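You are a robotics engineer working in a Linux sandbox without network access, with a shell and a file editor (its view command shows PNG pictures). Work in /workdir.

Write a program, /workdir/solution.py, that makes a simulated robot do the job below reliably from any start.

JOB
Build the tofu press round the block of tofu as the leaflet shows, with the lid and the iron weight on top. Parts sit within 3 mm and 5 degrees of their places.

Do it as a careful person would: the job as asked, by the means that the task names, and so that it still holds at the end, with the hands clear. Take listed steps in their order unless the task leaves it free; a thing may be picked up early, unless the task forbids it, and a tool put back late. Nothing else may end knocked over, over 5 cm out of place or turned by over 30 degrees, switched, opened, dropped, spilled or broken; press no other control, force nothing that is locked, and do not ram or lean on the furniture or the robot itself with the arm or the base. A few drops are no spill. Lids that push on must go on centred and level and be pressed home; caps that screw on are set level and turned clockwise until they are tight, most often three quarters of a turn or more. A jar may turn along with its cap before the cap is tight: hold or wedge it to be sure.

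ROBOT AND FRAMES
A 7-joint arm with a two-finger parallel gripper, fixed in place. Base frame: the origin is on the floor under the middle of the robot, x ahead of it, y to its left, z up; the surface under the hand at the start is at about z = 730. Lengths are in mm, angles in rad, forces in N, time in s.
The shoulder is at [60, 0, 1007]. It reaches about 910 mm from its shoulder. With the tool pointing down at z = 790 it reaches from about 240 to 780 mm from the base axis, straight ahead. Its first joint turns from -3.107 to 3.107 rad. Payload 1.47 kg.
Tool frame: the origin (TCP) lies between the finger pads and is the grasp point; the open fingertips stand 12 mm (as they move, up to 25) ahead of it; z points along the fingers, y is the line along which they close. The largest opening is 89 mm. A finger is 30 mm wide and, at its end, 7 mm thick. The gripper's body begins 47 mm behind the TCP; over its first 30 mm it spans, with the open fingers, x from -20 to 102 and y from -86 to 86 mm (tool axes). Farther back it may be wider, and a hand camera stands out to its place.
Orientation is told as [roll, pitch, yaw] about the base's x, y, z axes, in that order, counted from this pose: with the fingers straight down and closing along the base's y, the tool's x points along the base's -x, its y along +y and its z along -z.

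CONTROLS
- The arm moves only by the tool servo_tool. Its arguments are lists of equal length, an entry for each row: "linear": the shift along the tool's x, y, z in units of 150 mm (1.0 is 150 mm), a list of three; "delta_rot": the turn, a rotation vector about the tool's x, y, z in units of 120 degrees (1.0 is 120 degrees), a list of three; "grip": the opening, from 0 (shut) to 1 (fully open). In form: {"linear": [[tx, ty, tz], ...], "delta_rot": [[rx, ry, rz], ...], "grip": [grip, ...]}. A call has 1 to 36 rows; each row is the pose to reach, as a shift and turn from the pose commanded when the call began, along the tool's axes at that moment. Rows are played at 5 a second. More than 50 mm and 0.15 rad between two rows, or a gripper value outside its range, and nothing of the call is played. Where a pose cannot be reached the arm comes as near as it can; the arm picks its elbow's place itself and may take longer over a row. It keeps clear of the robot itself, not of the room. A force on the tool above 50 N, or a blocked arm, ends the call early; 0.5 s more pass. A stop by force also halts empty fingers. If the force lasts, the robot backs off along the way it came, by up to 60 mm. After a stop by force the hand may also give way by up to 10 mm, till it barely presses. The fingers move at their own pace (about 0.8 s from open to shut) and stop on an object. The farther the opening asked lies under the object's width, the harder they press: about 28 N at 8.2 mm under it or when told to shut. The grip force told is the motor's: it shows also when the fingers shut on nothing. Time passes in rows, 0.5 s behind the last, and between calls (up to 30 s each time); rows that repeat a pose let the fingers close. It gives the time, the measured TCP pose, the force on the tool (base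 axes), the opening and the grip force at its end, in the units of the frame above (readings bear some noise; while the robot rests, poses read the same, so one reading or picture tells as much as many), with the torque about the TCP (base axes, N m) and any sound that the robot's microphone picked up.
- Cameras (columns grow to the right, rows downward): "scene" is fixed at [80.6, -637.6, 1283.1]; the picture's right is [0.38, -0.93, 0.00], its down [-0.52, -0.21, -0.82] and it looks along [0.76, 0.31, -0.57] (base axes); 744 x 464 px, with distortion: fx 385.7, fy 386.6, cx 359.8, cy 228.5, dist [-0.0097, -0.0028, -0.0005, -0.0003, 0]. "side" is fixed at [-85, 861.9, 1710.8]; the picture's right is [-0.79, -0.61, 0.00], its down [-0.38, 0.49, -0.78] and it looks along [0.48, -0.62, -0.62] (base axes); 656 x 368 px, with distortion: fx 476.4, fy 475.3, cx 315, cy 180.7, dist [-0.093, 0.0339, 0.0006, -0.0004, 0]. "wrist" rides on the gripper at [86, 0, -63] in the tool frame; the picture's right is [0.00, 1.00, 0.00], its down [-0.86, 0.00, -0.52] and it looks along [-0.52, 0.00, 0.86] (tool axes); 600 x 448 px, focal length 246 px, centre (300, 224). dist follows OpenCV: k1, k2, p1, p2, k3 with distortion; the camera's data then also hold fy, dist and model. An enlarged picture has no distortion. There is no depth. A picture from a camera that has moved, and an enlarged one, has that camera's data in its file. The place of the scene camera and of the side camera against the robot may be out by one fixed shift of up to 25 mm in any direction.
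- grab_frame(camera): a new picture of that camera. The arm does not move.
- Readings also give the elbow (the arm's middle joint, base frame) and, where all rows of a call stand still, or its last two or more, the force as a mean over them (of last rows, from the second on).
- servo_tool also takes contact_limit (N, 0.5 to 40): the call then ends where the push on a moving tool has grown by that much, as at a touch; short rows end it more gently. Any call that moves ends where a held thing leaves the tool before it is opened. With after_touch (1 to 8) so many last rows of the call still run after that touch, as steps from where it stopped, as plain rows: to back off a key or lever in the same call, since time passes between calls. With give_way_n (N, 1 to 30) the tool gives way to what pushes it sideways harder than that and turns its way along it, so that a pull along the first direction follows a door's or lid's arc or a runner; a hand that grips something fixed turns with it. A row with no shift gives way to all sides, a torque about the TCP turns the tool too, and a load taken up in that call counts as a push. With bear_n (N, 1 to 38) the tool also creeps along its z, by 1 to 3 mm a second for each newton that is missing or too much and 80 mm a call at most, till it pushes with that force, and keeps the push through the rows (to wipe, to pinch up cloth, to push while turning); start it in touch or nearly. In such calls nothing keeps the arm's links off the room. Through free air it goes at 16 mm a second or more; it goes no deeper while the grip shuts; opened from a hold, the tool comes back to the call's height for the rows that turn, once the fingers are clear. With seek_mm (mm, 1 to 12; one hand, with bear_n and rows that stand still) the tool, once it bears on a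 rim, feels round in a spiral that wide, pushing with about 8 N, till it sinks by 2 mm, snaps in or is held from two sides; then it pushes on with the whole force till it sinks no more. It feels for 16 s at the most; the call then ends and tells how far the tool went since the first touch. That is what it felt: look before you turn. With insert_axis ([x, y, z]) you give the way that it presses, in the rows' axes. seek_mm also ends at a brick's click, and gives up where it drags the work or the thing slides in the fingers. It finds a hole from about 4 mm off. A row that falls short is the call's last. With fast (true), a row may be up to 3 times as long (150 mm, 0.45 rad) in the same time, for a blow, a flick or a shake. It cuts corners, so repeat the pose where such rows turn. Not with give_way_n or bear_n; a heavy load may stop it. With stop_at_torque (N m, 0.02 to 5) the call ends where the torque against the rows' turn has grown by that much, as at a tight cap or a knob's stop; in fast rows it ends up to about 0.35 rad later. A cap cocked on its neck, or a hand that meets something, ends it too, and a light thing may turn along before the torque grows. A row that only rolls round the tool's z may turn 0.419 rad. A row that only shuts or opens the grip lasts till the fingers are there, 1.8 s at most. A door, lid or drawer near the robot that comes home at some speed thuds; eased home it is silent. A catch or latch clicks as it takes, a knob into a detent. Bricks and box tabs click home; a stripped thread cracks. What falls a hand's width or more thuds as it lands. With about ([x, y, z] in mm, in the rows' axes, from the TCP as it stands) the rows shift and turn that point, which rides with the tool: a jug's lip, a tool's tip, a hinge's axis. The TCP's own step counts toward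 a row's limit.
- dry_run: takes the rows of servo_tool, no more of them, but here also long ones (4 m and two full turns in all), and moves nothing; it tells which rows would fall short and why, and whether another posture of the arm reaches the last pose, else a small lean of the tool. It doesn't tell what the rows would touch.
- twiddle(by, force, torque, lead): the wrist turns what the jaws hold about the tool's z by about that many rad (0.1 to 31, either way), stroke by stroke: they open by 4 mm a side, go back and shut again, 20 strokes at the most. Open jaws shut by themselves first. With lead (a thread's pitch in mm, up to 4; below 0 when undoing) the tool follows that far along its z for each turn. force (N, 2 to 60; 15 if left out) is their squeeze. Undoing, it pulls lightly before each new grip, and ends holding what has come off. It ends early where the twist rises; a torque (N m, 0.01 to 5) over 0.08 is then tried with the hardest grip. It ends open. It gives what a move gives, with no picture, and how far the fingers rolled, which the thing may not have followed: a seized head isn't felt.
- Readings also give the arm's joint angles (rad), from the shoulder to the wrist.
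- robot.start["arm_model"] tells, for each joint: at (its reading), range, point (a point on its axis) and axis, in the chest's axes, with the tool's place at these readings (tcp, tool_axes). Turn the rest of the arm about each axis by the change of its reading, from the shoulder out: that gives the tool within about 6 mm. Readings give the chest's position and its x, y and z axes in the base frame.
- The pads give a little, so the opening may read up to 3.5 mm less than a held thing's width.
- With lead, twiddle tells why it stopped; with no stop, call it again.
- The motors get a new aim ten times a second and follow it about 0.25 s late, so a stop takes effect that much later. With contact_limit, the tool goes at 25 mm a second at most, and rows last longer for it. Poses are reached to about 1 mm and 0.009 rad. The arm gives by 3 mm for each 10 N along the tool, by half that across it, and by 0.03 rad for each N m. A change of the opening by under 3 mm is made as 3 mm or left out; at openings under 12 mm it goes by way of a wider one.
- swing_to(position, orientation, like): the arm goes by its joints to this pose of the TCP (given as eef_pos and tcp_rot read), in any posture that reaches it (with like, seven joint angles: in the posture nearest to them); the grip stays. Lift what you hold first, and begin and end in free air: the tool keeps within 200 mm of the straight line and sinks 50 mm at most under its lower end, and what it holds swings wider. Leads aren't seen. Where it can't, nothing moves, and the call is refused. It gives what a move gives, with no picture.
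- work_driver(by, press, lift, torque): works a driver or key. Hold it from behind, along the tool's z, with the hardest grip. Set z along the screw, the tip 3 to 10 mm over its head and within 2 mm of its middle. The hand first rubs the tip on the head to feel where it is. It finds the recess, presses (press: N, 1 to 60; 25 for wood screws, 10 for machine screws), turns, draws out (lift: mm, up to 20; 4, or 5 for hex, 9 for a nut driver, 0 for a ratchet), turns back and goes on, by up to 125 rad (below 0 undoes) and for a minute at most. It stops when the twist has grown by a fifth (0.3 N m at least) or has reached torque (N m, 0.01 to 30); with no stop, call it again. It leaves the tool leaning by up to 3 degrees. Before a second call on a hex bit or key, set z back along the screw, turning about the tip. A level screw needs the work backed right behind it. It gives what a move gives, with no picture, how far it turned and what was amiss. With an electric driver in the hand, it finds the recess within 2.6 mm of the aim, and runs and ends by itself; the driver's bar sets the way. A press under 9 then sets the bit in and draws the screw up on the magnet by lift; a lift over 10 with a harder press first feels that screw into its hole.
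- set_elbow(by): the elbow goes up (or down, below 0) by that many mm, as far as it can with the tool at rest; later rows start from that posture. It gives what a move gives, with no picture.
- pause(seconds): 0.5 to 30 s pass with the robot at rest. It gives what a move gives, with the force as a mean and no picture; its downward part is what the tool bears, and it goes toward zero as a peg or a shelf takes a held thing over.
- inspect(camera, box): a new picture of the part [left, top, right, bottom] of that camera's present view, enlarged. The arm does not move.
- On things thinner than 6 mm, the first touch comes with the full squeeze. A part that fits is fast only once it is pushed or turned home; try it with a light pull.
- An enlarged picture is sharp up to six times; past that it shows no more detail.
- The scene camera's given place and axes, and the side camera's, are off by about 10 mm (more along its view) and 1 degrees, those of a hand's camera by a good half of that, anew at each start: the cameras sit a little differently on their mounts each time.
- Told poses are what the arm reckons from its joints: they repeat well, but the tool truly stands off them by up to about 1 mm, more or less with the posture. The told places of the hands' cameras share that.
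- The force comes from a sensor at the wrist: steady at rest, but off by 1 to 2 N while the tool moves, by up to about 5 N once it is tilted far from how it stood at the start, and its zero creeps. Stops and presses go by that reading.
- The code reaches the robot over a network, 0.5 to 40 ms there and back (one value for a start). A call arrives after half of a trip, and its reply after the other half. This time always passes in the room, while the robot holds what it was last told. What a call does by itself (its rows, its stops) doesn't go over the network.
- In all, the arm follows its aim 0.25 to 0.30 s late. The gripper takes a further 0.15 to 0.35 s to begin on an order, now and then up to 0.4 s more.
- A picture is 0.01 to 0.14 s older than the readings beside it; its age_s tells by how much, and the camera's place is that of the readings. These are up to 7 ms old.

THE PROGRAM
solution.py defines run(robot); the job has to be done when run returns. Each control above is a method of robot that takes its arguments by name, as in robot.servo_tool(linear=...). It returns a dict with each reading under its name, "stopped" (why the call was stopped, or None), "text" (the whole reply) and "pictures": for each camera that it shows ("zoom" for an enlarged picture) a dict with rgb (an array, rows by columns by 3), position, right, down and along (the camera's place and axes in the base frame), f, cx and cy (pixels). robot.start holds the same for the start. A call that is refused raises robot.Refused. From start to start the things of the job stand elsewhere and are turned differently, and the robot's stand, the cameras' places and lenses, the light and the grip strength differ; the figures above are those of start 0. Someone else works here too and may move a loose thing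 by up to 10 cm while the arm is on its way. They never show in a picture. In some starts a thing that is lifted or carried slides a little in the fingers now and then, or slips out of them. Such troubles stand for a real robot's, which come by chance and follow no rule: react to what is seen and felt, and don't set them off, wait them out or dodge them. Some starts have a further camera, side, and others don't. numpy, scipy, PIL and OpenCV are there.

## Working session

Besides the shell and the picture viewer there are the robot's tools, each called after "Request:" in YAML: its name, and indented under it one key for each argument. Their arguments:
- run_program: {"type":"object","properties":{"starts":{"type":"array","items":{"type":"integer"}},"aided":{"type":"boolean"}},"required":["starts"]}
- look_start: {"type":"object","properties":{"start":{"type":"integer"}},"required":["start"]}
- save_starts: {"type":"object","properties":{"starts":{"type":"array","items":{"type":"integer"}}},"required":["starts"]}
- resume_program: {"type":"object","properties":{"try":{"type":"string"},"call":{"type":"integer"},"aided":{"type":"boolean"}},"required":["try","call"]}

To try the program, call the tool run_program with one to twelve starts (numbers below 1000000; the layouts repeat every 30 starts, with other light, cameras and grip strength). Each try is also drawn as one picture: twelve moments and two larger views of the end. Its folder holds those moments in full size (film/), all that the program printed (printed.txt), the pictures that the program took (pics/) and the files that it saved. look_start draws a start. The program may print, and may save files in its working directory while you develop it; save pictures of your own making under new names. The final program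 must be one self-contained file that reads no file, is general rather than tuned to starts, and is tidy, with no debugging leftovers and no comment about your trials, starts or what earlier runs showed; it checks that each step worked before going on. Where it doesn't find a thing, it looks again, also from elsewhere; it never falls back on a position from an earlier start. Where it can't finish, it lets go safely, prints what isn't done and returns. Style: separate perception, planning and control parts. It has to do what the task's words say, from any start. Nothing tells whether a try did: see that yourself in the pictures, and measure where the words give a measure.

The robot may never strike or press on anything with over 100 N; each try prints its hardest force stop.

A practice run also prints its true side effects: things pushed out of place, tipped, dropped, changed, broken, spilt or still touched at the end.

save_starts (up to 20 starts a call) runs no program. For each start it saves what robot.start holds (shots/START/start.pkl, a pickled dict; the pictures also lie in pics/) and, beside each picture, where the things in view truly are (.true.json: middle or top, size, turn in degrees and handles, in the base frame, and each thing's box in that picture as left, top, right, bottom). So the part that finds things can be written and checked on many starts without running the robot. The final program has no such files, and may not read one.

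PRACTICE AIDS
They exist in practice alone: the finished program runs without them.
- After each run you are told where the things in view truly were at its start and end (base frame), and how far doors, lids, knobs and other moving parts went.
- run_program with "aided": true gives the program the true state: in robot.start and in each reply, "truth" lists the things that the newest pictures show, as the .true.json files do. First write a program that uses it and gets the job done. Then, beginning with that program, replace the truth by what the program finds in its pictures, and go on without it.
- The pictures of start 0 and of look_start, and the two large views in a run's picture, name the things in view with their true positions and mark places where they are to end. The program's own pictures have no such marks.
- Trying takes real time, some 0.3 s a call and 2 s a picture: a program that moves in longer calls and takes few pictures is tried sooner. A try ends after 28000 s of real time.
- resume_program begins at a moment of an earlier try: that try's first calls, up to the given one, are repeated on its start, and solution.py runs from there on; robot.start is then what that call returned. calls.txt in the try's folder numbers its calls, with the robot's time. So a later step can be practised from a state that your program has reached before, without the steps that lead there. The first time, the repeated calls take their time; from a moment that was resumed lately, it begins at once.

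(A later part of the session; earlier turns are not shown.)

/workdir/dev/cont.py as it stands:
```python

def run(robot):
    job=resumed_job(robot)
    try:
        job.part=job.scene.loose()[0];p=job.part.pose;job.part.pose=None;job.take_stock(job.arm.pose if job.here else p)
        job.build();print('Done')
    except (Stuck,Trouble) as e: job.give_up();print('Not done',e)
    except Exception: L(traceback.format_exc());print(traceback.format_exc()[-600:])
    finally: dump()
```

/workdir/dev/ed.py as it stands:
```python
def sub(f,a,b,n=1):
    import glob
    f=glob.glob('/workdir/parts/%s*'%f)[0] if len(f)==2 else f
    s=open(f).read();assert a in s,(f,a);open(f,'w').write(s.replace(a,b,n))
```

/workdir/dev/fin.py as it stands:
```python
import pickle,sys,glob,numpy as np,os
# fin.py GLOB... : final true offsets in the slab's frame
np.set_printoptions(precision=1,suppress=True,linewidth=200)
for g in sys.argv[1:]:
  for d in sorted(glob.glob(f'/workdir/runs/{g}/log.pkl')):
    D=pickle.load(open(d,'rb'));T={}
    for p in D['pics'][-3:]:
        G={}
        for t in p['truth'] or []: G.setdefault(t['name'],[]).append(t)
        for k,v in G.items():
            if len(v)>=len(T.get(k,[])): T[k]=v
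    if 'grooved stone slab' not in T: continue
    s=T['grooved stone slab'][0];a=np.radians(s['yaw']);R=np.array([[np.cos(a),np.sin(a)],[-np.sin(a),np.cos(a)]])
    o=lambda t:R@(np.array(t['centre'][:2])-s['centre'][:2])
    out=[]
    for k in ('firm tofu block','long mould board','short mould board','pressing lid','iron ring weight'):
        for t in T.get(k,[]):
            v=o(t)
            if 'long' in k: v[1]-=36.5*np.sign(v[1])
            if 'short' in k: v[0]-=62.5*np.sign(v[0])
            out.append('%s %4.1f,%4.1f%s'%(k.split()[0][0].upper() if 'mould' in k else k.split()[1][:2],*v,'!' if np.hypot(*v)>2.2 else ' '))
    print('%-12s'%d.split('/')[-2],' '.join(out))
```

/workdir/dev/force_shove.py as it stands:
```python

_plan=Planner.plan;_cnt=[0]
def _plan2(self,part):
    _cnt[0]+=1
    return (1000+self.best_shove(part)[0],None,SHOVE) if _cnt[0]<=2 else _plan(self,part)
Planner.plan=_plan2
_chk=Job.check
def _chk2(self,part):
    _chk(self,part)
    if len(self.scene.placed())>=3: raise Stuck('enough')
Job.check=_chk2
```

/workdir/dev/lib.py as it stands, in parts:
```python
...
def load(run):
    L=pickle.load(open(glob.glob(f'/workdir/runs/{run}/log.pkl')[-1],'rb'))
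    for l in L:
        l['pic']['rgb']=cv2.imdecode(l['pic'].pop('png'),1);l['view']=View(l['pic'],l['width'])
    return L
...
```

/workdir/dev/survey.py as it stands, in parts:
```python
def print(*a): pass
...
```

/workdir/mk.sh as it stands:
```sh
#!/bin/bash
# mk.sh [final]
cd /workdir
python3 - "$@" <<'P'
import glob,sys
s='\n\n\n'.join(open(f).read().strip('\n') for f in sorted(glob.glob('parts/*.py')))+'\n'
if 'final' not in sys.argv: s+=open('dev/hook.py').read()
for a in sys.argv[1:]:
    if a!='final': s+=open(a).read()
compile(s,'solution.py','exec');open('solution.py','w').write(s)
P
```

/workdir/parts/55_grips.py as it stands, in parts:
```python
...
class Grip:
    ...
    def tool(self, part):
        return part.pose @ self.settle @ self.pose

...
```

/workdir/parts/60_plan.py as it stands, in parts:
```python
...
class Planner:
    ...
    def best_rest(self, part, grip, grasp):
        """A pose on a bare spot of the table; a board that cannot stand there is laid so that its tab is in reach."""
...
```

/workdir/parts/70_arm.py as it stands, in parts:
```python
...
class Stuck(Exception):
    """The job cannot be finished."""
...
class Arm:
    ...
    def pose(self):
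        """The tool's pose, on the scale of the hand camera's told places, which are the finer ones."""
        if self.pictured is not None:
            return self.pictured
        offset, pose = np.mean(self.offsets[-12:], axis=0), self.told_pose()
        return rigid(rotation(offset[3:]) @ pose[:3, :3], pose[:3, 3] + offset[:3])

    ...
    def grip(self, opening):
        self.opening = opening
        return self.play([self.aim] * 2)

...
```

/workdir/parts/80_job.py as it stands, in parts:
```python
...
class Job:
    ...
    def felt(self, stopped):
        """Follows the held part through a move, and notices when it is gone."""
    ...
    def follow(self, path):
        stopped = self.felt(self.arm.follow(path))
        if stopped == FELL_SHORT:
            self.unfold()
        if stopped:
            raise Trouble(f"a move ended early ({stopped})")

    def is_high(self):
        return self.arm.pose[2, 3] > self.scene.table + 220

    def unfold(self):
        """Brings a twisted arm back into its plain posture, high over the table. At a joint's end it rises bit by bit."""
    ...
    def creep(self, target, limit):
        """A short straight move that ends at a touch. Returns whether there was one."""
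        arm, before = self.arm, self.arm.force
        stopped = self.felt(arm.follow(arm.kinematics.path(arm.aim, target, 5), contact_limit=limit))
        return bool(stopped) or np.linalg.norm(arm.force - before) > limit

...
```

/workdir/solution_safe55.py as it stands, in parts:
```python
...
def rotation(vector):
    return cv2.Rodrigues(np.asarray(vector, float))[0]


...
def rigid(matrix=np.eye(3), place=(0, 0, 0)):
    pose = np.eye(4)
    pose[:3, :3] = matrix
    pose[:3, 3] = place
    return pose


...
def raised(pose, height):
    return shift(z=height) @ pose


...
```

```bash
cd /workdir; grep -n "SNAP\|Trouble in\|^> take \|^> shove\|^> rub\|^> give\|TRUTH\|^> set_down\|^> insert\|FORCED\|left the tool" runs/060_start126/log.txt | cut -c1-220 | tail -32; tail -32 runs/060_start126/log.txt | cut -c1-210
```

```text
104:SNAP 67
105:> take tofu insert w56.0 grasp (0.00 0.00 -16.42 | 0.00 0.00 0.00)(0.00 0.00 0.00 | 0.00 0.00 0.00) spare 178 [507.23 -0.00 843.01] yaw -176.43 tilt 7.62
114:   TRUTH firm tofu block [513.0, 1.0, 858.0] 2.0 tilt 0
117:> insert tofu
121:   TRUTH firm tofu block [513.0, -2.0, 826.0] 2.0 tilt 1
128:   TRUTH firm tofu block [513.0, -2.0, 793.0] 2.0 tilt 0
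144:SNAP 103
150:> take long board insert w9.0 grasp (-20.00 0.00 9.32 | 0.00 0.00 0.00)(0.00 0.00 0.00 | 0.00 0.00 0.00) spare 45 [690.27 225.21 814.55] yaw -91.28 tilt 0.00
161:   TRUTH long mould board [690.0, 225.0, 889.0] -91.0 tilt 0
163:> insert long board
165:   TRUTH long mould board [513.0, 34.0, 883.0] -178.0 tilt 0
168:   TRUTH long mould board [512.0, 35.0, 858.0] -178.0 tilt 0
172:   TRUTH long mould board [513.0, 35.0, 802.0] -178.0 tilt 0
178:   TRUTH long mould board [512.0, 35.0, 787.0] -178.0 tilt 0
190:SNAP 140
196:> take long board insert w9.0 grasp (21.10 -0.00 10.36 | 7.85 -0.00 179.83)(0.00 0.00 0.00 | 0.00 0.00 0.00) spare 17 [742.26 224.05 814.55] yaw -91.28 tilt 0.00
205:   #152 servo rows 10  t249.0 pos [741.2 203.7 896.4] F [ 0.1 -0.5  0.1] w 0.0 gf 22.0 stopped in row 7: the held thing left the tool; the commanded pose is now the measured one  err (0.75 -7.41 39.88 | 0.11 -0.04 -0
349:SNAP 165
356:> take long board insert w9.0 grasp (-21.10 0.00 10.36 | 0.00 -5.00 0.00)(0.00 0.00 0.00 | 0.00 0.00 0.00) spare 17 [742.24 223.66 814.79] yaw 88.94 tilt 0.10
365:   #178 servo rows 10  t300.9 pos [740.8 203.1 884.8] F [ 0.  -0.3  0.5] w 0.0 gf 22.3 stopped in row 6: the held thing left the tool; the commanded pose is now the measured one  err (2.16 -7.01 51.16 | 0.11 -0.06 0.
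374:   TRUTH long mould board [707.0, 224.0, 754.0] -91.0 tilt 90
402:SNAP 191
409:> take long board rest w17.6 grasp (-76.20 23.41 -15.38 | -65.59 -65.59 -71.57)(0.00 0.00 0.00 | 0.00 0.00 0.00) spare 49 [668.01 224.65 754.03] yaw -91.19 tilt 89.54
420:   #207 servo rows 9  t355.1 pos [683.5 301.2 860.4] F [-0.4 -0.4  0.1] w 0.0 gf 22.8 stopped in row 8: the held thing left the tool; the commanded pose is now the measured one  err (-1.90 -0.74 15.30 | 0.10 0.06 -0.
454:SNAP 220
461:> take long board rest w17.6 grasp (76.20 22.20 -17.50 | -69.28 -69.28 -69.28)(0.00 0.00 0.00 | 0.00 0.00 0.00) spare 82 [668.11 224.71 753.55] yaw -91.03 tilt 89.70
473:   TRUTH long mould board [707.0, 223.0, 852.0] -91.0 tilt 90
475:> set_down long board
476:! Trouble in set_down there is no place to set the long board down
477:> give_up long board
480:> set_down long board
481:! Trouble in set_down there is no place to set the long board down
  fit520 tofu_miss tofu sc 0.96 n 76 [513.24 -2.27 801.96] yaw -178.29 tilt 0.04 d (0.01 0.09 -1.09 | -0.00 0.03 -0.19) true [513.0, -2.0, 780.0] 2.0 top 804.0
  TOFU [-0.02 -0.26  0.  ] [0. 0.]
> take long board rest w17.6 grasp (76.20 22.20 -17.50 | -69.28 -69.28 -69.28)(0.00 0.00 0.00 | 0.00 0.00 0.00) spare 82 [668.11 224.71 753.55] yaw -91.03 tilt 89.70
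   #225 servo rows 17  t398.5 pos [684.1 147.9 895.4] F [-0.1 -0.3  0.2] w 19.8 gf 0.1   err (-0.50 0.41 0.49 | 0.28 0.00 0.07)
  fit521 track long board sc 0.93 n 119 [667.18 224.55 752.17] yaw -91.01 tilt 90.18 d (0.17 -1.38 0.92 | 0.48 0.02 -0.29) 
   #228 servo rows 5  t401.4 pos [682.4 147.  824.1] F [-0.3 -0.2  0.5] w 19.8 gf 0.1   err (-0.32 0.81 0.15 | -0.24 0.21 0.21)
  fit522 track long board sc 0.89 n 118 [667.13 224.49 752.32] yaw -91.10 tilt 90.23 d (0.07 0.15 0.04 | 0.05 -0.09 0.06) 
  fit523 track long board sc 0.90 n 239 [667.32 224.47 752.51] yaw -90.98 tilt 90.13 d (0.01 0.19 -0.19 | -0.10 0.13 0.13) 
   #231 servo rows 4  t404.1 pos [683.1 148.2 793. ] F [ 0.1 -0.4  0.3] w 19.8 gf 0.1   err (0.02 -0.20 -0.17 | 0.06 0.09 -0.27)
  fit524 track long board sc 0.89 n 93 [667.03 224.35 752.19] yaw -91.10 tilt 90.18 d (0.12 -0.32 0.29 | 0.05 -0.13 -0.12) 
  fit525 track long board sc 0.90 n 334 [667.31 224.41 752.47] yaw -90.97 tilt 90.29 d (-0.06 0.28 -0.28 | 0.10 0.13 0.17) 
   #234 servo rows 6 {'contact_limit': 3.0} t407.3 pos [683.1 147.9 776.3] F [-0.2 -0.1  2.5] w 19.8 gf 0.1   err (0.04 0.09 -1.38 | 0.22 -0.12 -0.38)
   #235 servo rows 2  t408.9 pos [683.5 148.  776.3] F [-0.2 -0.1  3.6] w 17.6 gf 27.9   err (0.43 -0.04 -1.03 | 0.22 0.03 0.35)
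   #236 servo rows 9  t411.2 pos [682.6 147.8 874.2] F [-0.2 -0.3  0.1] w 17.6 gf 27.5   err (-0.48 0.18 0.52 | -0.07 -0.15 0.18)
   TRUTH long mould board [707.0, 223.0, 852.0] -91.0 tilt 90
  fit526 track_held long board sc 0.80 n 110 [682.02 148.01 859.31] yaw 179.07 tilt 5.76 d (1.65 -0.64 0.48 | 0.28 5.65 0.15) 
> set_down long board
! Trouble in set_down there is no place to set the long board down
> give_up long board
   #239 servo rows 1  t413.4 pos [682.8 147.5 878.3] F [-0.1 -0.2 -0.3] w 17.6 gf 27.9   err (-0.13 0.44 -0.03 | -0.05 -0.11 0.19)
  fit527 track_held long board sc 0.81 n 110 [683.51 147.89 862.91] yaw 179.12 tilt 6.13 d (-0.27 -0.62 0.24 | 0.27 0.37 0.23) 
> set_down long board
! Trouble in set_down there is no place to set the long board down
   #242 servo rows 36 {'contact_limit': 3.0} t420.0 pos [683.  148.3 776.4] F [-0.5 -0.3  1. ] w 17.6 gf 27.8 stopped in row 23: the force on the tool changed by as much as was asked; the commanded pose now lie
   #243 servo rows 2  t421.0 pos [683.1 146.9 777.4] F [ 0.  -0.2 -0.1] w 17.6 gf 27.7   err (0.13 1.40 -0.51 | -0.23 -0.11 0.06)
   #244 servo rows 2  t422.5 pos [683.  147.3 777.3] F [-0.2 -0.6  0.2] w 20.5 gf 0.0   err (0.02 1.00 -0.40 | -0.23 -0.11 0.06)
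   #245 servo rows 9 {'contact_limit': 8.0} t424.9 pos [683.  147.2 807.5] F [-0.1 -0.4  0.2] w 20.5 gf 0.1   err (0.14 0.97 -0.60 | -0.23 -0.11 0.06)
   #246 servo rows 4  t426.2 pos [683.  147.4 852. ] F [-0.2 -0.3  0.2] w 20.5 gf 0.1   err (0.10 0.53 0.05 | -0.17 0.03 0.04)
> draw_back long board
   #247 servo rows 10 {'contact_limit': 10.0} t428.8 pos [682.3 148.4 891.5] F [-0.1 -0.1  0.1] w 20.5 gf 0.0   err (-0.51 -0.69 0.54 | -0.13 -0.09 -0.08)
   #248 servo rows 9  t431.2 pos [683.3 148.1 991.8] F [-0.2 -0.3  0.3] w 20.5 gf 0.0   err (0.63 -0.24 0.11 | -0.10 -0.07 0.05)
real 429.2496688365936
```

```bash
cd /workdir && sed -n 156,163p runs/059_start121/log.txt | cut -c1-200; grep -n "fell short" -B7 runs/060_start127/log.txt | grep -v "search\|leaning_f\|astray" | cut -c1-230 | head -50; python3 dev/fin.py '060*'
```

```text
> shove long board
> rub long board
   #13 servo rows 14  t262.3 pos [551.6 447.7 853.6] F [ 0.2 -0.2 -0.4] w 0.0 gf 22.7   err (-0.34 -0.63 0.05 | 0.16 0.10 -0.05)
   #14 servo rows 11 {'contact_limit': 3.0} t265.1 pos [551.7 448.  815.8] F [-0.7 -0.2 -0.2] w 0.0 gf 23.2 stopped in row 11: the force on the tool changed by as much as was asked; the commanded pose
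   #15 servo rows 5  t266.6 pos [551.8 448.1 866. ] F [ 0.   0.2 -0.4] w 0.0 gf 22.2   err (0.14 -0.04 -0.20 | -0.00 0.11 -0.00)
> take_stock long board
> views_round long board
   #16 servo rows 8  t268.8 pos [552.  448.3 951. ] F [ 0.1 -0.1 -0.7] w 0.0 gf 22.5   err (0.37 -0.11 -0.08 | -0.00 0.09 0.11)
555-   #387 servo rows 18 {'contact_limit': 10.0} t634.2 pos [ 396.5 -178.9  891.2] F [ 0.2  0.2 -0.1] w 22.5 gf 0.1   err (123.81 -1.35 168.51 | 0.00 -0.00 -0.00)
556-   #388 servo rows 18 {'contact_limit': 10.0} t635.0 pos [ 396.5 -179.2  892.2] F [-0.3  0.5 -0.2] w 22.5 gf 0.0   err (123.47 -0.60 167.52 | 0.00 -0.00 -0.00)
557-   #389 servo rows 18 {'contact_limit': 10.0} t635.7 pos [ 395.7 -177.9  893.3] F [ 0.  -0.1 -0.1] w 22.5 gf 0.0   err (121.62 -1.58 167.52 | 0.00 -0.00 -0.00)
558-   #390 servo rows 18 {'contact_limit': 10.0} t636.5 pos [ 395.5 -177.7  894.3] F [ 0.1 -0.1 -0.1] w 22.5 gf 0.1   err (121.89 -0.93 166.08 | 0.10 0.46 -0.09)
559-   #391 servo rows 18 {'contact_limit': 10.0} t637.3 pos [ 395.7 -177.8  895.2] F [ 0.   0.2 -0.2] w 22.5 gf 0.2   err (120.43 -0.37 166.03 | 0.00 -0.00 0.00)
560-   #392 servo rows 18 {'contact_limit': 10.0} t638.0 pos [ 395.8 -177.9  896.6] F [-0.2  0.1  0.3] w 22.5 gf 0.1   err (119.54 -0.32 164.95 | 0.00 -0.00 0.00)
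561-   #393 servo rows 17 {'contact_limit': 10.0} t638.8 pos [ 394.6 -177.6  898. ] F [-0.2  0.1 -0.1] w 22.5 gf 0.1   err (117.64 -0.01 164.59 | 0.00 -0.00 0.00)
562:! Trouble in set_down a move ended early (it fell short)
--
603-   #429 servo rows 15 {'contact_limit': 10.0} t666.5 pos [ 389.8 -175.5  921.2] F [-0.3  0.2 -0.1] w 22.5 gf 0.0   err (100.90 -0.18 147.98 | -0.00 0.00 -0.00)
604-   #430 servo rows 15 {'contact_limit': 10.0} t667.3 pos [ 389.8 -175.5  921.2] F [-0.4  0.1  0. ] w 22.5 gf 0.1   err (100.90 -0.18 147.98 | -0.00 0.00 -0.00)
605-   #431 servo rows 15 {'contact_limit': 10.0} t668.1 pos [ 389.8 -175.5  921.2] F [-0.3  0.2 -0.1] w 22.5 gf 0.0   err (100.90 -0.18 147.98 | -0.00 0.00 -0.00)
606-   #432 servo rows 15 {'contact_limit': 10.0} t668.9 pos [ 389.8 -175.5  921.2] F [-0.1  0.2 -0.2] w 22.5 gf 0.0   err (100.90 -0.18 147.98 | -0.00 0.00 -0.00)
607-   #433 servo rows 15 {'contact_limit': 10.0} t669.6 pos [ 389.8 -175.5  921.2] F [0.1 0.3 0.1] w 22.5 gf 0.1   err (100.90 -0.18 147.98 | -0.00 0.00 -0.00)
608-   #434 servo rows 15 {'contact_limit': 10.0} t670.4 pos [ 389.8 -175.5  921.2] F [0.2 0.1 0. ] w 22.5 gf 0.1   err (100.90 -0.18 147.98 | -0.00 0.00 -0.00)
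609-   #435 servo rows 15 {'contact_limit': 10.0} t671.2 pos [ 389.8 -175.5  921.2] F [-0.1  0.1 -0.2] w 22.5 gf 0.0   err (100.90 -0.18 147.98 | -0.00 0.00 -0.00)
610:! Trouble in views_round a move ended early (it fell short)
611:! Trouble in take_stock a move ended early (it fell short)
612:! Trouble in recover a move ended early (it fell short)
--
653-   #471 servo rows 15 {'contact_limit': 10.0} t698.9 pos [ 389.5 -175.3  924.5] F [-0.1  0.3  0. ] w 22.5 gf 0.1   err (98.02 -0.03 145.95 | -0.00 0.00 -0.00)
654-   #472 servo rows 15 {'contact_limit': 10.0} t699.7 pos [ 389.5 -175.4  924.5] F [-0.1  0.2 -0.2] w 22.5 gf 0.1   err (98.06 0.06 145.92 | -0.00 0.00 -0.00)
655-   #473 servo rows 15 {'contact_limit': 10.0} t700.5 pos [ 389.5 -175.3  924.5] F [-0.2  0.3 -0.2] w 22.5 gf 0.2   err (97.98 -0.12 145.97 | -0.00 0.00 -0.00)
656-   #474 servo rows 15 {'contact_limit': 10.0} t701.2 pos [ 389.5 -175.4  924.5] F [-0.2  0.  -0.3] w 22.5 gf 0.1   err (98.06 0.06 145.92 | -0.00 0.00 -0.00)
657-   #475 servo rows 15 {'contact_limit': 10.0} t702.0 pos [ 389.5 -175.3  924.5] F [ 0.   0.3 -0.1] w 22.5 gf 0.0   err (97.98 -0.12 145.97 | -0.00 0.00 -0.00)
658-   #476 servo rows 15 {'contact_limit': 10.0} t702.7 pos [ 389.5 -175.4  924.5] F [0.  0.4 0. ] w 22.5 gf 0.0   err (98.06 0.06 145.92 | -0.00 0.00 -0.00)
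659-   #477 servo rows 15 {'contact_limit': 10.0} t703.5 pos [ 389.5 -175.3  924.5] F [-0.2  0.3  0. ] w 22.5 gf 0.0   err (97.98 -0.12 145.97 | -0.00 0.00 -0.00)
660:! Trouble in views_round a move ended early (it fell short)
661:! Trouble in take_stock a move ended early (it fell short)
662:! Trouble in recover a move ended early (it fell short)
--
669-   #480 servo rows 16  t709.0 pos [ 344.1 -220.5 1033.4] F [ 0.1  0.2 -0.1] w 14.5 gf 0.1   err (-0.78 1.04 -0.16 | 0.16 0.09 0.23)
670-   TRUTH short mould board [350.0, -212.0, 765.0] -120.0 tilt 0
671-   #483 servo rows 15  t713.9 pos [ 359.1 -216.1 1033.5] F [-0.2  0.4  0. ] w 14.5 gf 0.1   err (-0.55 -0.19 -0.29 | 0.20 0.26 0.13)
672-   #486 servo rows 15  t717.6 pos [ 357.8 -206.4 1033.1] F [-0.1  0.3  0. ] w 14.5 gf 0.1   err (-3.45 4.01 0.10 | -0.46 0.24 37.20)
673-> unfold short board
674-   #487 servo rows 6 {'contact_limit': 10.0} t718.4 pos [ 357.9 -205.6 1035.5] F [-0.1 -0.1 -0.2] w 14.5 gf 0.1   err (-0.15 -1.17 64.77 | -0.00 -0.12 0.11)
675-   #488 swing rows 0  t723.2 pos [ 416.3 -239.7 1099.8] F [ 0.3  0.1 -0.4] w 14.5 gf 0.0  
676:! Trouble in views_round a move ended early (it fell short)
677:! Trouble in take_stock a move ended early (it fell short)
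678:! Trouble in recover a move ended early (it fell short)
060_start124 to  0.0, 0.0  L  0.0,-0.5  L -0.0,-0.5  S  0.5,-1.0  S  0.5, 0.0  li  0.0, 0.0  ri  0.0, 1.0 
060_start125 to  0.4,-1.4  L -0.9,-1.1  L -0.1,-0.7  S -1.1,-0.2  S -0.7,-1.0  li  0.0, 0.0  ri  0.0, 0.0 
060_start126 to  0.0, 0.0  L  0.3,-0.5  L 200.7,181.6! S 18.4,226.3! S 70.4,223.5! li 217.9,-34.6! ri 220.0,-261.8!
060_start127 to  0.0, 0.0  L -0.0, 0.6  L  0.3, 0.4  S -0.3, 0.2  S  0.6, 0.8  li  0.0, 0.0  ri  0.0, 0.0 
060_start128 to -1.0, 0.2  L -1.3, 0.6  L -0.6,-0.2  S -0.8, 0.2  S -1.1, 0.2  li -1.0, 0.2  ri -1.0, 0.2 
060_start129 to  0.0, 1.0  L -0.7,-0.5  L -0.3,-0.5  S -0.5, 0.2  S -0.5,-0.2  li  0.0, 0.0  ri  0.0, 0.0 
060_start130 to -0.2,-1.0  L  0.0,-0.2  L -0.0, 0.2  S -0.3, 0.1  S  0.5, 0.8  li  0.0, 0.0  ri  0.0, 0.0 
060_start131 to -0.5,-0.9  L -0.0, 0.3  L  0.0,-0.3  S -0.3,-0.2  S -0.1,-0.7  li  0.0, 0.0  ri -0.5,-0.9 
060_start132 to  0.0, 0.0  L -1.1,-0.8  L -0.8,-0.4  S -1.8,-0.7  S -0.1,-0.5  li  0.1,-1.0  ri  0.1,-1.0 
060_start133 to  0.0, 0.0  L  0.0,-0.6  L -0.3,-0.4  S -0.3, 0.2  S  0.1,-1.2  li  0.0, 0.0  ri  0.0, 0.0 
```

```bash
cd /workdir && sed -n '500,524p;662,669p' runs/060_start127/log.txt | cut -c1-230; cat parts/50_kin.py; python3 - <<'P'
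import numpy as np,pickle
np.set_printoptions(precision=2,suppress=True,linewidth=200)
J=np.load('/workdir/runs/060_start127/joints.npy')
for r in J:
    if 318<=r[0]<=356 or r[0] in(393,435,477,478,479,480,486): print(r)
print(pickle.load(open('/workdir/runs/060_start127/snaps.pkl','rb'))[0][1]['model'])
P
```

```text
   #334 servo rows 4  t573.4 pos [269.9 504.7 769. ] F [0.2 0.  0.1] w 22.5 gf 0.2   err (-0.15 0.20 0.18 | -0.22 -0.13 -0.23)
  fit424 track short board sc 0.94 n 116 [302.67 460.00 732.45] yaw -29.95 tilt 90.26 d (-0.28 -0.30 -0.05 | 0.31 0.04 0.01) 
  fit425 track short board sc 0.93 n 417 [302.86 459.87 732.59] yaw -29.98 tilt 90.07 d (0.23 0.14 0.01 | -0.20 -0.03 -0.06) 
   #337 servo rows 6 {'contact_limit': 3.0} t576.5 pos [276.  517.1 757.4] F [ 0.1 -0.1  0.2] w 22.5 gf 0.0   err (-0.14 -0.73 0.16 | -0.09 0.21 -0.10)
   #338 servo rows 2  t577.9 pos [275.9 517.1 757.6] F [ 0.  -0.3  0.1] w 19.5 gf 28.1   err (0.02 -0.64 -0.04 | -0.07 0.16 -0.08)
   #339 servo rows 10  t580.4 pos [275.8 517.1 877.7] F [ 0.2 -0.2 -0.5] w 19.5 gf 28.2   err (0.09 -0.72 -0.17 | -0.07 0.04 -0.08)
   TRUTH short mould board [321.0, 490.0, 854.0] -30.0 tilt 90
  fit426 track_held short board sc 0.89 n 99 [281.50 527.13 867.60] yaw -119.79 tilt 0.31 d (0.14 -0.26 0.22 | -0.10 0.26 0.22) 
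> set_down short board
   #342 servo rows 30  t588.7 pos [ 395.2 -177.6  853.5] F [-0.6  0.5 -0.5] w 19.5 gf 27.9   err (-1.20 0.08 1.24 | -0.17 0.33 -0.06)
   TRUTH short mould board [349.0, -211.0, 856.0] -120.0 tilt 0
  fit427 track_held short board sc 0.73 n 100 [386.83 -172.51 841.78] yaw 150.34 tilt 0.22 d (0.37 -0.20 0.03 | -0.21 -0.11 0.02) 
   #345 servo rows 14 {'contact_limit': 3.0} t593.4 pos [ 395.8 -179.2  793.9] F [-0.3  0.2 -0.2] w 19.5 gf 27.8   err (-0.70 1.22 0.28 | -0.06 -0.25 0.28)
   TRUTH short mould board [349.0, -212.0, 797.0] -120.0 tilt 1
  fit428 track_held short board sc 0.77 n 100 [388.13 -174.05 782.35] yaw 149.75 tilt 0.43 d (-0.02 -0.12 -0.07 | -0.17 -0.11 -0.05) 
   #348 servo rows 7 {'contact_limit': 3.0} t596.7 pos [ 396.4 -179.   771.7] F [-0.1  0.2 -0.2] w 19.5 gf 27.5   err (-0.12 0.80 0.17 | -0.04 -0.36 0.36)
   #349 servo rows 21 {'contact_limit': 2.0} t600.2 pos [ 396.1 -178.7  763.1] F [-0.4  0.1  0.7] w 19.5 gf 27.8 stopped in row 15: the force on the tool changed by as much as was asked; the commanded pose now lies on the row's li
   #350 servo rows 2  t601.2 pos [ 396.1 -178.7  763.1] F [-0.3  0.1  0.2] w 19.5 gf 28.0   err (0.32 -0.00 0.38 | 0.00 -0.00 -0.00)
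   #351 servo rows 2  t602.6 pos [ 396.  -178.6  763.1] F [-0.4 -0.1  0.4] w 22.5 gf 0.1   err (0.22 -0.04 0.47 | 0.06 0.40 -0.13)
   #352 servo rows 8 {'contact_limit': 8.0} t604.8 pos [ 414.1 -188.6  787.1] F [0.1 0.1 0.1] w 22.5 gf 0.0   err (0.52 -0.32 -1.21 | -0.01 0.40 -0.22)
   #353 servo rows 4  t605.8 pos [ 412.2 -188.1  796.9] F [-0.3  0.1  0.1] w 22.5 gf 0.1   err (21.61 0.03 27.25 | -0.01 0.30 -0.16)
> unfold short board
   #354 servo rows 26 {'contact_limit': 10.0} t607.0 pos [ 410.6 -187.4  809. ] F [-0.3  0.2  0. ] w 22.5 gf 0.1   err (185.09 -1.38 224.95 | 0.16 0.46 -0.09)
   #355 servo rows 25 {'contact_limit': 10.0} t608.2 pos [ 409.3 -186.   819.7] F [-0.3  0.2  0. ] w 22.5 gf 0.0   err (176.43 -1.22 218.21 | -0.00 -0.00 0.00)
   #356 servo rows 24 {'contact_limit': 10.0} t609.5 pos [ 407.8 -184.8  831. ] F [-0.3  0.2  0.1] w 22.5 gf 0.0   err (169.21 -0.92 209.51 | 0.10 0.34 -0.09)
! Trouble in recover a move ended early (it fell short)
> recover short board
> draw_back short board
   #478 servo rows 10 {'contact_limit': 10.0} t704.5 pos [ 389.5 -175.3  926.3] F [0.  0.3 0.2] w 22.5 gf 0.0   err (-1.00 0.00 38.51 | -0.00 0.00 -0.00)
> take_stock short board
> views_round short board
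   #479 servo rows 2  t705.2 pos [ 389.5 -175.3  926.2] F [ 0.   0.1 -0.2] w 22.5 gf 0.0   err (13.42 -0.00 19.97 | -0.00 0.00 -0.00)
   #480 servo rows 16  t709.0 pos [ 344.1 -220.5 1033.4] F [ 0.1  0.2 -0.1] w 14.5 gf 0.1   err (-0.78 1.04 -0.16 | 0.16 0.09 0.23)

# =============================================================================
# Planning: reach, paths and view points
# =============================================================================

MAX_WRIST_TURN = 2.7
MAX_TOOL_TILT = deg(63)


class Kinematics:
    """What the arm can reach with its elbow up, from the arm model of the start."""

    def __init__(self, start):
        model = start["arm_model"]
        points, axes = np.array(model["point"]), np.array(model["axis"])
        self.shoulder = points[1] + start["chest position"]
        self.upper = np.linalg.norm(points[3] - points[1])
        self.fore = np.linalg.norm(points[5] - points[3])
        to_tcp = np.array(model["tcp"]) - points[5]
        self.hand = to_tcp @ axes[6]
        self.offset = np.linalg.norm(to_tcp - self.hand * axes[6])

    def wrist(self, tool):
        """The wrist's centre from the shoulder, and the outward direction across the tool."""
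        flange = tool[:3, 3] - self.hand * tool[:3, 2] - self.shoulder
        outward = unit(flange - (flange @ tool[:3, 2]) * tool[:3, 2])
        return flange - self.offset * outward, outward

    def margins(self, tool):
        """By how much the wrist could go farther out, and come nearer to the robot's body."""
        centre = self.wrist(tool)[0]
        stretch = np.linalg.norm(centre)
        from_column = np.hypot(np.hypot(*(centre + self.shoulder)[:2]), max(centre[2], 0))
        return self.upper + self.fore - stretch, min(stretch - 180.0, from_column - 240.0)

    def spare_reach(self, tool):
        return min(self.margins(tool))

    def wrist_turn(self, tool):
        """The last joint's angle: 0 with the hand camera on the far side."""
        outward = self.wrist(tool)[1]
        return np.arctan2(np.cross(outward, tool[:3, 0]) @ tool[:3, 2], outward @ tool[:3, 0])

    def reaches(self, tool, margin=4.0):
        return self.spare_reach(tool) >= margin and abs(self.wrist_turn(tool)) <= MAX_WRIST_TURN

    def posture(self, tool):
        """Rough joint angles of the plain, elbow-up posture."""
        centre = self.wrist(tool)[0]
        return [float(np.arctan2(centre[1], centre[0])), 0.0, 0.0, 1.8, 0.0, 1.4, float(self.wrist_turn(tool))]

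    def path(self, start, end, step=30.0, held=np.eye(4)):
        """Poses from start to end, turning the way round that the last joint allows.

        The frame `held`, fixed to the tool, goes straight and only turns about
        the vertical, apart from the difference between its two tilts.
        """
        a, b = start @ held, end @ held
        relative = Rotation.from_matrix(b[:3, :3] @ a[:3, :3].T)
        quaternion = relative.as_quat()
        yaw = wrap(2 * np.arctan2(quaternion[2], quaternion[3]))
        lean = rotvec(rotation(-Z * yaw) @ relative.as_matrix())
        azimuth = wrap(np.arctan2(end[1, 3], end[0, 3]) - np.arctan2(start[1, 3], start[0, 3]))
        wanted = azimuth - (self.wrist_turn(end) - self.wrist_turn(start))
        if abs(wanted - yaw) > np.pi + 0.5:
            yaw += 2 * np.pi * np.sign(wanted - yaw)
        angle = np.hypot(yaw, np.linalg.norm(lean))
        travel = np.linalg.norm(b[:3, 3] - a[:3, 3]) + angle * np.linalg.norm(held[:3, 3])
        count = int(max(travel / step, angle / 0.11)) + 3
        shares = np.cumsum(np.minimum(np.minimum(np.arange(count), np.arange(count)[::-1]) + 1.0, 2.0))
        back = inverse(held)
        return [rigid(rotation(Z * yaw * s) @ rotation(lean * s) @ a[:3, :3], a[:3, 3] + s * (b - a)[:3, 3]) @ back
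                for s in shares / shares[-1]]


def leans_toward_wall(tool):
    """Whether the wrist would stand out toward the wall at the table's right end, or the shelf on it."""
    x, y, _ = backed(tool, 350)[:3, 3]
    return y < min(tool[1, 3] - 30, RIGHT_LIMIT - 80 * (x > 250))


def tool_pose(place, yaw, pitch=0.0):
    """Fingers down, turned by yaw; a positive pitch swings the camera's view toward straight down."""
    return rigid(rotation(Z * yaw) @ TOOL_DOWN @ rotation(Y * pitch), place)


def view_pose(point, yaw, pitch, distance, off_axis=0.25):
    """The tool pose that shows a point in the part of the picture that the fingers leave free."""
    pose = tool_pose(NONE, yaw, pitch)
    seen = carry(NOMINAL_MOUNT, distance * np.array([0, -np.sin(off_axis), np.cos(off_axis)]))
    pose[:3, 3] = point - pose[:3, :3] @ seen
    return pose

[ 318.      0.52    0.64    0.65    2.02   -0.92    0.47    0.78  281.4   525.2   767.4   225.    132.1  1217.2 ]
[ 319.      0.54    0.66    0.63    2.02   -0.94    0.46    0.8   281.1   524.8   758.7   226.9   134.9  1213.1 ]
[ 320.      0.54    0.66    0.63    2.02   -0.94    0.46    0.8   281.2   525.    758.7   227.1   135.8  1213.  ]
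[ 321.      0.54    0.66    0.63    2.02   -0.94    0.46    0.8   281.2   524.9   759.2   226.1   135.1  1212.8 ]
[ 322.      0.48    0.58    0.7     2.06   -0.86    0.48    0.74  277.1   518.    788.1   216.    119.   1231.  ]
[ 323.      0.4     0.48    0.81    2.07   -0.73    0.56    0.65  276.4   517.9   833.3   201.    100.   1249.1 ]
[ 324.      0.32    0.39    0.92    2.06   -0.59    0.64    0.55  276.6   517.8   880.3   182.1    83.9  1264.8 ]
[ 325.     -0.36   -0.32    0.38    2.49    0.28    0.71   -0.41  483.1    23.3   945.9    23.     35.1  1300.  ]
[ 328.      1.1     0.3     0.29    2.76    0.43   -0.82   -0.16  230.2   437.    836.8   107.    127.   1271.8 ]
[ 331.      1.12    0.56    0.21    2.54    0.36   -0.85   -0.17  257.1   483.8   788.1   137.3   184.9  1227.2 ]
[ 334.      1.12    0.66    0.19    2.43    0.34   -0.84   -0.18  269.9   504.7   769.    148.1   203.   1206.9 ]
[ 337.      1.12    0.72    0.18    2.37    0.32   -0.85   -0.18  276.    517.1   757.4   152.9   213.   1193.  ]
[ 338.      1.12    0.72    0.18    2.37    0.32   -0.85   -0.18  275.9   517.1   757.6   152.9   213.   1193.  ]
[ 339.      1.17    0.3     0.17    2.47    0.49   -0.55   -0.29  275.8   517.1   877.7   105.9   130.   1271.  ]
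[ 342.     -0.58    0.98    0.16    1.22    3.05   -1.65   -3.03  395.2  -177.6   853.5   292.1  -140.9  1128.  ]
[ 345.     -0.78    1.17    0.58    1.18    2.74   -1.63   -2.8   395.8  -179.2   793.9   284.9  -180.9  1080.  ]
[ 348.     -0.8     1.24    0.64    1.16    2.67   -1.62   -2.76  396.4  -179.    771.7   286.   -186.   1062.2 ]
[ 349.     -0.79    1.26    0.64    1.15    2.66   -1.61   -2.76  396.1  -178.7   763.1   287.   -185.9  1056.  ]
[ 350.     -0.79    1.26    0.64    1.15    2.66   -1.61   -2.76  396.1  -178.7   763.1   287.   -185.9  1056.  ]
[ 351.     -0.8     1.25    0.64    1.16    2.66   -1.6    -2.76  396.   -178.6   763.1   285.9  -187.1  1058.9 ]
[ 352.     -0.55    1.21    0.13    0.98    3.05   -1.65   -3.05  414.1  -188.6   787.1   313.   -148.   1061.2 ]
[ 353.     -0.56    1.18    0.14    1.      3.05   -1.66   -3.05  412.2  -188.1   796.9   310.9  -148.   1069.9 ]
[ 354.     -0.56    1.14    0.15    1.05    3.05   -1.65   -3.04  410.6  -187.4   809.    307.   -148.1  1083.1 ]
[ 355.     -0.57    1.11    0.15    1.07    3.05   -1.66   -3.04  409.3  -186.    819.7   304.9  -146.8  1092.2 ]
[ 356.     -0.58    1.07    0.16    1.11    3.05   -1.66   -3.04  407.8  -184.8   831.    301.2  -146.   1103.1 ]
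[ 393.     -0.61    0.84    0.21    1.29    3.05   -1.66   -3.01  394.6  -177.6   898.    273.1  -136.   1164.1 ]
[ 435.     -0.62    0.77    0.22    1.33    3.05   -1.66   -3.01  389.8  -175.5   921.2   261.9  -131.1  1182.8 ]
[ 477.     -0.63    0.76    0.23    1.34    3.05   -1.66   -3.01  389.5  -175.3   924.5   260.2  -130.   1185.1 ]
[ 478.     -0.63    0.75    0.23    1.33    3.05   -1.66   -3.01  389.5  -175.3   926.3   259.1  -130.2  1186.  ]
[ 479.     -0.63    0.75    0.23    1.33    3.05   -1.66   -3.01  389.5  -175.3   926.2   259.1  -130.2  1186.  ]
[ 480.     -1.36    0.15    0.79    1.72    3.03   -1.32   -1.74  344.1  -220.5  1033.4   113.    -70.   1291.  ]
[ 486.     -1.66    0.91    1.88    1.81    2.28   -1.65   -3.05  357.8  -206.4  1033.1    90.   -224.9  1200.1 ]
{'at': [1.43518, -0.78784, -1.06099, 2.10766, -0.66968, 1.50762, -2.5583], 'range': [[-3.05433, 3.05433], [-2.02458, 2.05949], [-3.05433, 3.05433], [-0.05236, 3.15905], [-3.05433, 3.05433], [-1.65806, 3.10669], [-3.05433, 3.05433]], 'point': [[60.0, 0.0, 0.0], [60.0, 0.0, 0.0], [31.9, -205.8, 206.7], [79.8, -194.1, 224.8], [394.5, -43.3, 263.8], [394.5, -43.3, 263.8], [457.9, -1.5, 166.8]], 'axis': [[0.0, 0.0, 1.0], [-0.9908, 0.1352, 0.0], [-0.0958, -0.7023, 0.7054], [-0.4003, 0.676, 0.6186], [0.8322, 0.5509, -0.0635], [-0.552, 0.8338, -0.001], [0.0003, -0.001, -1.0]], 'slides': [False, False, False, False, False, False, False], 'tcp': [458.0, -1.6, 17.0], 'tool_axes': [[-1.0, -0.0015, -0.0003], [-0.0015, 1.0, -0.001], [0.0003, -0.001, -1.0]]}
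```

```bash
cd /workdir && python3 - <<'P'
import numpy as np,glob,os
np.set_printoptions(precision=2,suppress=True,linewidth=200)
n=0
for f in sorted(glob.glob('runs/*/joints.npy')):
    J=np.load(f)
    if J.ndim<2: continue
    n+=1
    if abs(J[:,5]).max()>1.5 or J[:,6].min()<0.1:
        k=np.flatnonzero(abs(J[:,5])>1.9)
        print(f.split('/')[1],'q5 %.2f q6 %.2f q7 %.2f q3 %.2f'%(abs(J[:,5]).max(),J[:,6].min(),abs(J[:,7]).max(),abs(J[:,3]).max()),len(k),J[k[0]] [:11]if len(k) else '')
print(n)
P
```

```text
053_start103 q5 0.58 q6 0.09 q7 2.53 q3 0.99 0 
054_start93 q5 1.23 q6 0.02 q7 2.54 q3 2.60 0 
060_start124 q5 2.05 q6 0.37 q7 2.61 q3 0.81 3 [256.     0.44   0.36   0.57   2.47  -2.     0.83   2.6  379.3  341.8  769.3 ]
060_start125 q5 1.36 q6 -0.33 q7 2.77 q3 2.21 0 
060_start127 q5 3.05 q6 -1.66 q7 3.05 q3 1.95 138 [ 342.     -0.58    0.98    0.16    1.22    3.05   -1.65   -3.03  395.2  -177.6   853.5 ]
060_start131 q5 1.15 q6 -0.63 q7 2.55 q3 2.39 0 
060_start132 q5 2.46 q6 -0.93 q7 2.72 q3 2.65 1 [ 363.     -0.83    0.21    2.2     1.9     2.46   -0.59   -2.45  295.7   456.7  1100.2 ]
26
```

```bash
cd /workdir/dev && export PYTHONPATH=$PYTHONPATH:/workdir:/workdir/dev && cat > /tmp/e7.py <<'P'
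from ed import sub
sub('70','''        """Whether the upper arm has rolled so far that the joints may come to their ends."""
        return abs(self.reading["joint angles"][2]) > 1.3
''','''        """Whether the upper arm or the forearm has rolled far, or the wrist bends back: joints may then come to their ends."""
        _, _, upper_roll, _, fore_roll, wrist, _ = self.reading["joint angles"]
        return abs(upper_roll) > 1.3 or abs(fore_roll) > 1.5 or wrist < 0.2
''')
sub('10','''def about(point''','''def righted(tool, share):
    """The tool turned part of the way toward straight down."""
    return rigid(rotation(share * np.cross(tool[:3, 2], -Z)) @ tool[:3, :3], tool[:3, 3])


def about(point''')
sub('80','''                break
        if self.is_high():
            outward''','''                break
            self.felt(arm.follow([raised(righted(arm.aim, 0.2), 4)], contact_limit=10.0))
        if self.is_high():
            outward''')
sub('80','''        rest = self.planner.best_rest(self.part, self.grip, self.grasp)[1]
        if rest is None:
            raise Stuck(f"there is no place to set the {self.part.name} down")
''','''        rests = (self.planner.best_rest(self.part, self.grip, grasp)[1] for grasp in (self.grasp, self.grip.pose))
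        rest = next((rest for rest in rests if rest is not None), None)
        if rest is None:
            raise Stuck(f"there is no place to set the {self.part.name} down")
        if self.arm.twisted:
            self.unfold()
''')
sub('80','''        if not self.creep(tool, 3.0):
            arm.lower''','''        if not self.creep(tool, 3.0) or arm.pose[2, 3] < tool[2, 3] + 8:
            arm.lower''')
P
python3 /tmp/e7.py; cd ..; grep -n "SNAP" runs/060_start127/log.txt | tr '\n' ' '; python3 dev/mkres.py 060_start126:220 060_start127:324 054_start121:116
```

```text
79:SNAP 36 117:SNAP 69 166:SNAP 99 212:SNAP 136 255:SNAP 163 296:SNAP 188 348:SNAP 229 408:SNAP 258 453:SNAP 294 486:SNAP 323 695:SNAP 498 724:SNAP 516 764:SNAP 540 796:SNAP 570 844:SNAP 599 878:SNAP 630 909:SNAP 660 959:SNAP 701 1006:SNAP 734 Traceback (most recent call last):
  File "/workdir/dev/mkres.py", line 5, in <module>
    run,snap,*call=a.split(':');S=dict(pickle.load(open(f'/workdir/runs/{run}/snaps.pkl','rb')))[int(snap)]
                                  ~~~~~~~~~~~~~~~~~~~~~~~~~~~~~~~~~~~~~~~~~~~~~~~~~~~~~~~~~~~~~~^^^^^^^^^^^
KeyError: 324
```

```bash
cd /workdir && python3 dev/mkres.py 060_start126:220 060_start127:323 054_start121:116 && ./mk.sh dev/res_state.py dev/cont.py
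```

```text
(no output)
```

Request:
resume_program:
  try: "060_start126"
  call: 220
  aided: true

```text
start 126: the program ran to its end; ended at 1573 s after 402 calls; force stops 0; side effects: none; picture: runs/061_start126/film.png
truly, at the start (base frame, mm): grooved stone slab middle [513.0, -2.0, 743.0], turned 2.0 degrees; firm tofu block middle [498.0, -279.0, 760.0], turned -70.0 degrees; long mould board middle [690.0, 224.0, 777.0], turned -91.0 degrees; short mould board middle [586.0, 227.0, 773.0], turned -91.0 degrees; long mould board middle [742.0, 223.0, 777.0], turned -91.0 degrees; short mould board middle [638.0, 226.0, 773.0], turned -91.0 degrees; pressing lid middle [732.0, -29.0, 765.0], turned 87.0 degrees; iron ring weight middle [742.0, -256.0, 745.0], turned -83.0 degrees; board holder middle [664.0, 225.0, 740.0], turned -91.0 degrees
truly, at the end (base frame, mm): grooved stone slab middle [513.0, -2.0, 743.0], turned 2.0 degrees; firm tofu block middle [513.0, -2.0, 780.0], turned 2.0 degrees; long mould board middle [511.0, 35.0, 787.0], turned -178.0 degrees; short mould board middle [586.0, 227.0, 773.0], turned -91.0 degrees; long mould board middle [327.0, 229.0, 734.0], turned -21.0 degrees; short mould board middle [638.0, 226.0, 773.0], turned -91.0 degrees; pressing lid middle [732.0, -29.0, 765.0], turned 87.0 degrees; iron ring weight middle [742.0, -256.0, 745.0], turned -83.0 degrees
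Trying again: the long board slipped out of the fingers.
Trying again: the long board slipped out of the fingers.
Not done the long board was not found
```

Request:
resume_program:
  try: "060_start127"
  call: 323
  aided: true

```text
start 127: the program ran to its end; ended at 1154 s after 336 calls; force stops 0; side effects: none; picture: runs/062_start127/film.png
truly, at the start (base frame, mm): grooved stone slab middle [549.0, 39.0, 743.0], turned -76.0 degrees; firm tofu block middle [709.0, 92.0, 754.0], turned 87.0 degrees; long mould board middle [511.0, 326.0, 777.0], turned -69.0 degrees; short mould board middle [414.0, 288.0, 773.0], turned -69.0 degrees; long mould board middle [560.0, 345.0, 777.0], turned -69.0 degrees; short mould board middle [463.0, 307.0, 773.0], turned -69.0 degrees; pressing lid middle [718.0, -100.0, 765.0], turned 130.0 degrees; iron ring weight middle [814.0, -256.0, 745.0], turned 171.0 degrees; blue tofu plate middle [555.0, -190.0, 734.0], turned -90.0 degrees; board holder middle [487.0, 316.0, 740.0], turned -69.0 degrees
truly, at the end (base frame, mm): grooved stone slab middle [549.0, 39.0, 743.0], turned -76.0 degrees; firm tofu block middle [549.0, 39.0, 780.0], turned -76.0 degrees; long mould board middle [584.0, 48.0, 787.0], turned 104.0 degrees; short mould board middle [533.0, 99.0, 791.0], turned -166.0 degrees; long mould board middle [514.0, 30.0, 787.0], turned 104.0 degrees; short mould board middle [565.0, -22.0, 791.0], turned -166.0 degrees; pressing lid middle [549.0, 39.0, 839.0], turned 103.0 degrees; iron ring weight middle [549.0, 39.0, 831.0], turned -174.0 degrees; blue tofu plate middle [555.0, -190.0, 734.0], turned -90.0 degrees; board holder middle [486.0, 316.0, 740.0], turned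 -69.0 degrees; leaflet middle [927.0, 57.0, 863.0], turned -95.0 degrees
Trying again: the short board slipped out of the fingers.
Trying again: the short board slipped out of the fingers.
Done
```

```bash
cd /workdir && for r in 061_start126 062_start127; do grep -n "Trouble in\|^> take \|^> shove\|^> rub\|^> give\|^> set_down\|^> unfold\|left the tool" runs/$r/log.txt | cut -c1-190; done; ./mk.sh dev/res_state.py dev/cont.py dev/force_shove.py
```

```text
40:> take long board rest w17.6 grasp (-76.20 22.20 -17.50 | -69.28 -69.28 -69.28)(0.00 0.00 0.00 | 0.00 0.00 0.00) spare 29 [668.16 224.58 753.74] yaw -91.03 tilt 89.77
54:> set_down long board
68:> unfold long board
77:> take long board rest w17.6 grasp (-76.20 25.48 -13.93 | -35.18 -35.18 -84.92)(0.00 0.00 0.00 | 0.00 0.00 0.00) spare 37 [390.00 311.00 733.88] yaw 0.00 tilt 90.00
92:> set_down long board
93:> unfold long board
94:   #60 servo rows 19 {'contact_limit': 10.0} t518.0 pos [ 311.9  326.9 1100.9] F [ 0.1 -0.3  0.1] w 0.0 gf 22.0 stopped in row 19: the held thing left the tool; the commanded pose is now 
95:! Trouble in unfold the long board slipped out of the fingers
96:! Trouble in set_down the long board slipped out of the fingers
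130:> take long board rest w17.6 grasp (-76.20 25.99 -15.10 | -39.04 -39.04 -83.72)(0.00 0.00 0.00 | 0.00 0.00 0.00) spare 33 [377.33 320.41 734.45] yaw -8.63 tilt 89.19
145:> set_down long board
146:> unfold long board
149:   #94 servo rows 12  t604.5 pos [335.1 304.7 920.5] F [-0.4 -0.6  0.7] w 0.0 gf 22.3 stopped in row 10: the held thing left the tool; the commanded pose is now the measured one ['heard:
150:! Trouble in set_down the long board slipped out of the fingers
406:> shove long board
407:> rub long board
919:> shove long board
920:> rub long board
1432:> shove long board
1433:> rub long board
2132:> shove long board
2133:> rub long board
2828:! Trouble in take_stock the long board was not found
2829:! Trouble in shove the long board was not found
2830:> give_up long board
27:> unfold short board
35:> take short board rest w70.0 grasp (0.00 15.61 -35.00 | -90.00 -0.00 -0.00)(0.00 0.00 0.00 | 0.00 0.00 0.00) spare 173 [302.84 459.86 733.04] yaw -29.87 tilt 90.66
49:> set_down short board
69:> take short board rest w19.6 grasp (-51.20 24.76 -36.42 | -31.30 -31.30 -85.99)(0.00 0.00 0.00 | 0.00 0.00 0.00) spare 78 [289.69 507.50 734.45] yaw -120.00 tilt 90.00
82:> set_down short board
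83:   #60 servo rows 30  t670.0 pos [ 396.  -128.1  854.3] F [0.1 0.5 0. ] w 0.0 gf 22.2 stopped in row 28: the held thing left the tool; the commanded pose is now the measured one  err (-20
84:! Trouble in set_down the short board slipped out of the fingers
121:> take short board rest w70.0 grasp (-0.92 20.65 -35.00 | -87.75 23.51 -23.51)(0.00 0.00 0.00 | 0.00 0.00 0.00) spare 21 [254.80 -44.82 733.05] yaw -86.99 tilt 91.44
135:> set_down short board
147:> unfold short board
155:> take short board rest w19.6 grasp (-51.20 24.76 -36.42 | -31.30 -31.30 -85.99)(0.00 0.00 0.00 | 0.00 0.00 0.00) spare 78 [289.69 507.50 734.45] yaw -120.00 tilt 90.00
168:> set_down short board
189:> take short board insert w9.0 grasp (0.00 0.00 9.32 | 0.00 0.00 180.00)(0.00 0.00 0.00 | 0.00 0.00 0.00) spare 96 [350.00 -210.00 799.95] yaw -120.00 tilt 0.00
198:   #146 servo rows 11  t839.9 pos [ 347.3 -214.1  877.2] F [ 0.2  0.1 -0.4] w 0.0 gf 20.2 stopped in row 7: the held thing left the tool; the commanded pose is now the measured one  err 
234:> take short board rest w70.0 grasp (0.00 15.61 -35.00 | -90.00 -0.00 -0.00)(0.00 0.00 0.00 | 0.00 0.00 0.00) spare 133 [403.45 -261.62 733.54] yaw 69.63 tilt 90.31
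248:> set_down short board
267:> take short board rest w19.6 grasp (-51.20 24.76 -36.42 | -31.30 -31.30 -85.99)(0.00 0.00 0.00 | 0.00 0.00 0.00) spare 78 [289.69 507.50 734.45] yaw -120.00 tilt 90.00
280:> set_down short board
298:> take short board insert w9.0 grasp (0.00 0.00 9.32 | 0.00 0.00 180.00)(0.00 0.00 0.00 | 0.00 0.00 0.00) spare 96 [350.00 -210.00 799.95] yaw -120.00 tilt 0.00
347:> take lid insert w18.0 grasp (0.00 0.00 45.00 | 0.00 0.00 75.00)(0.00 0.00 0.00 | 0.00 0.00 0.00) spare 59 [718.10 -97.50 741.38] yaw 130.19 tilt 0.06
389:> take ring weight insert w56.0 grasp (-3.15 0.84 2.05 | -35.78 4.71 161.37)(0.00 0.00 0.00 | 0.00 0.00 0.00) spare 25 [815.67 -253.29 758.06] yaw -0.46 tilt 0.01
```

Request:
resume_program:
  try: "054_start121"
  call: 116
  aided: true

```text
start 121: the program ran to its end; ended at 622 s after 204 calls; force stops 0; side effects: none; picture: runs/063_start121/film.png
truly, at the start (base frame, mm): grooved stone slab middle [467.0, 138.0, 743.0], turned -108.0 degrees; firm tofu block middle [441.0, -81.0, 762.0], turned 147.0 degrees; long mould board middle [535.0, 436.0, 777.0], turned -61.0 degrees; short mould board middle [443.0, 386.0, 773.0], turned -61.0 degrees; long mould board middle [580.0, 461.0, 777.0], turned -61.0 degrees; short mould board middle [489.0, 411.0, 773.0], turned -61.0 degrees; pressing lid middle [751.0, -153.0, 765.0], turned 135.0 degrees; iron ring weight middle [657.0, 183.0, 745.0], turned -49.0 degrees; blue tofu plate middle [498.0, -111.0, 734.0], turned -87.0 degrees
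truly, at the end (base frame, mm): grooved stone slab middle [467.0, 138.0, 743.0], turned -108.0 degrees; firm tofu block middle [467.0, 138.0, 780.0], turned -108.0 degrees; long mould board middle [432.0, 150.0, 787.0], turned -108.0 degrees; short mould board middle [447.0, 385.0, 773.0], turned -62.0 degrees; long mould board middle [502.0, 127.0, 787.0], turned 72.0 degrees; short mould board middle [493.0, 410.0, 773.0], turned -62.0 degrees; pressing lid middle [751.0, -153.0, 765.0], turned 135.0 degrees; iron ring weight middle [657.0, 183.0, 745.0], turned -49.0 degrees; board holder middle [516.0, 423.0, 740.0], turned -62.0 degrees; blue tofu plate middle [499.0, -111.0, 734.0], turned -87.0 degrees
Trying again: the long board is not between the fingers.
Not done enough
```

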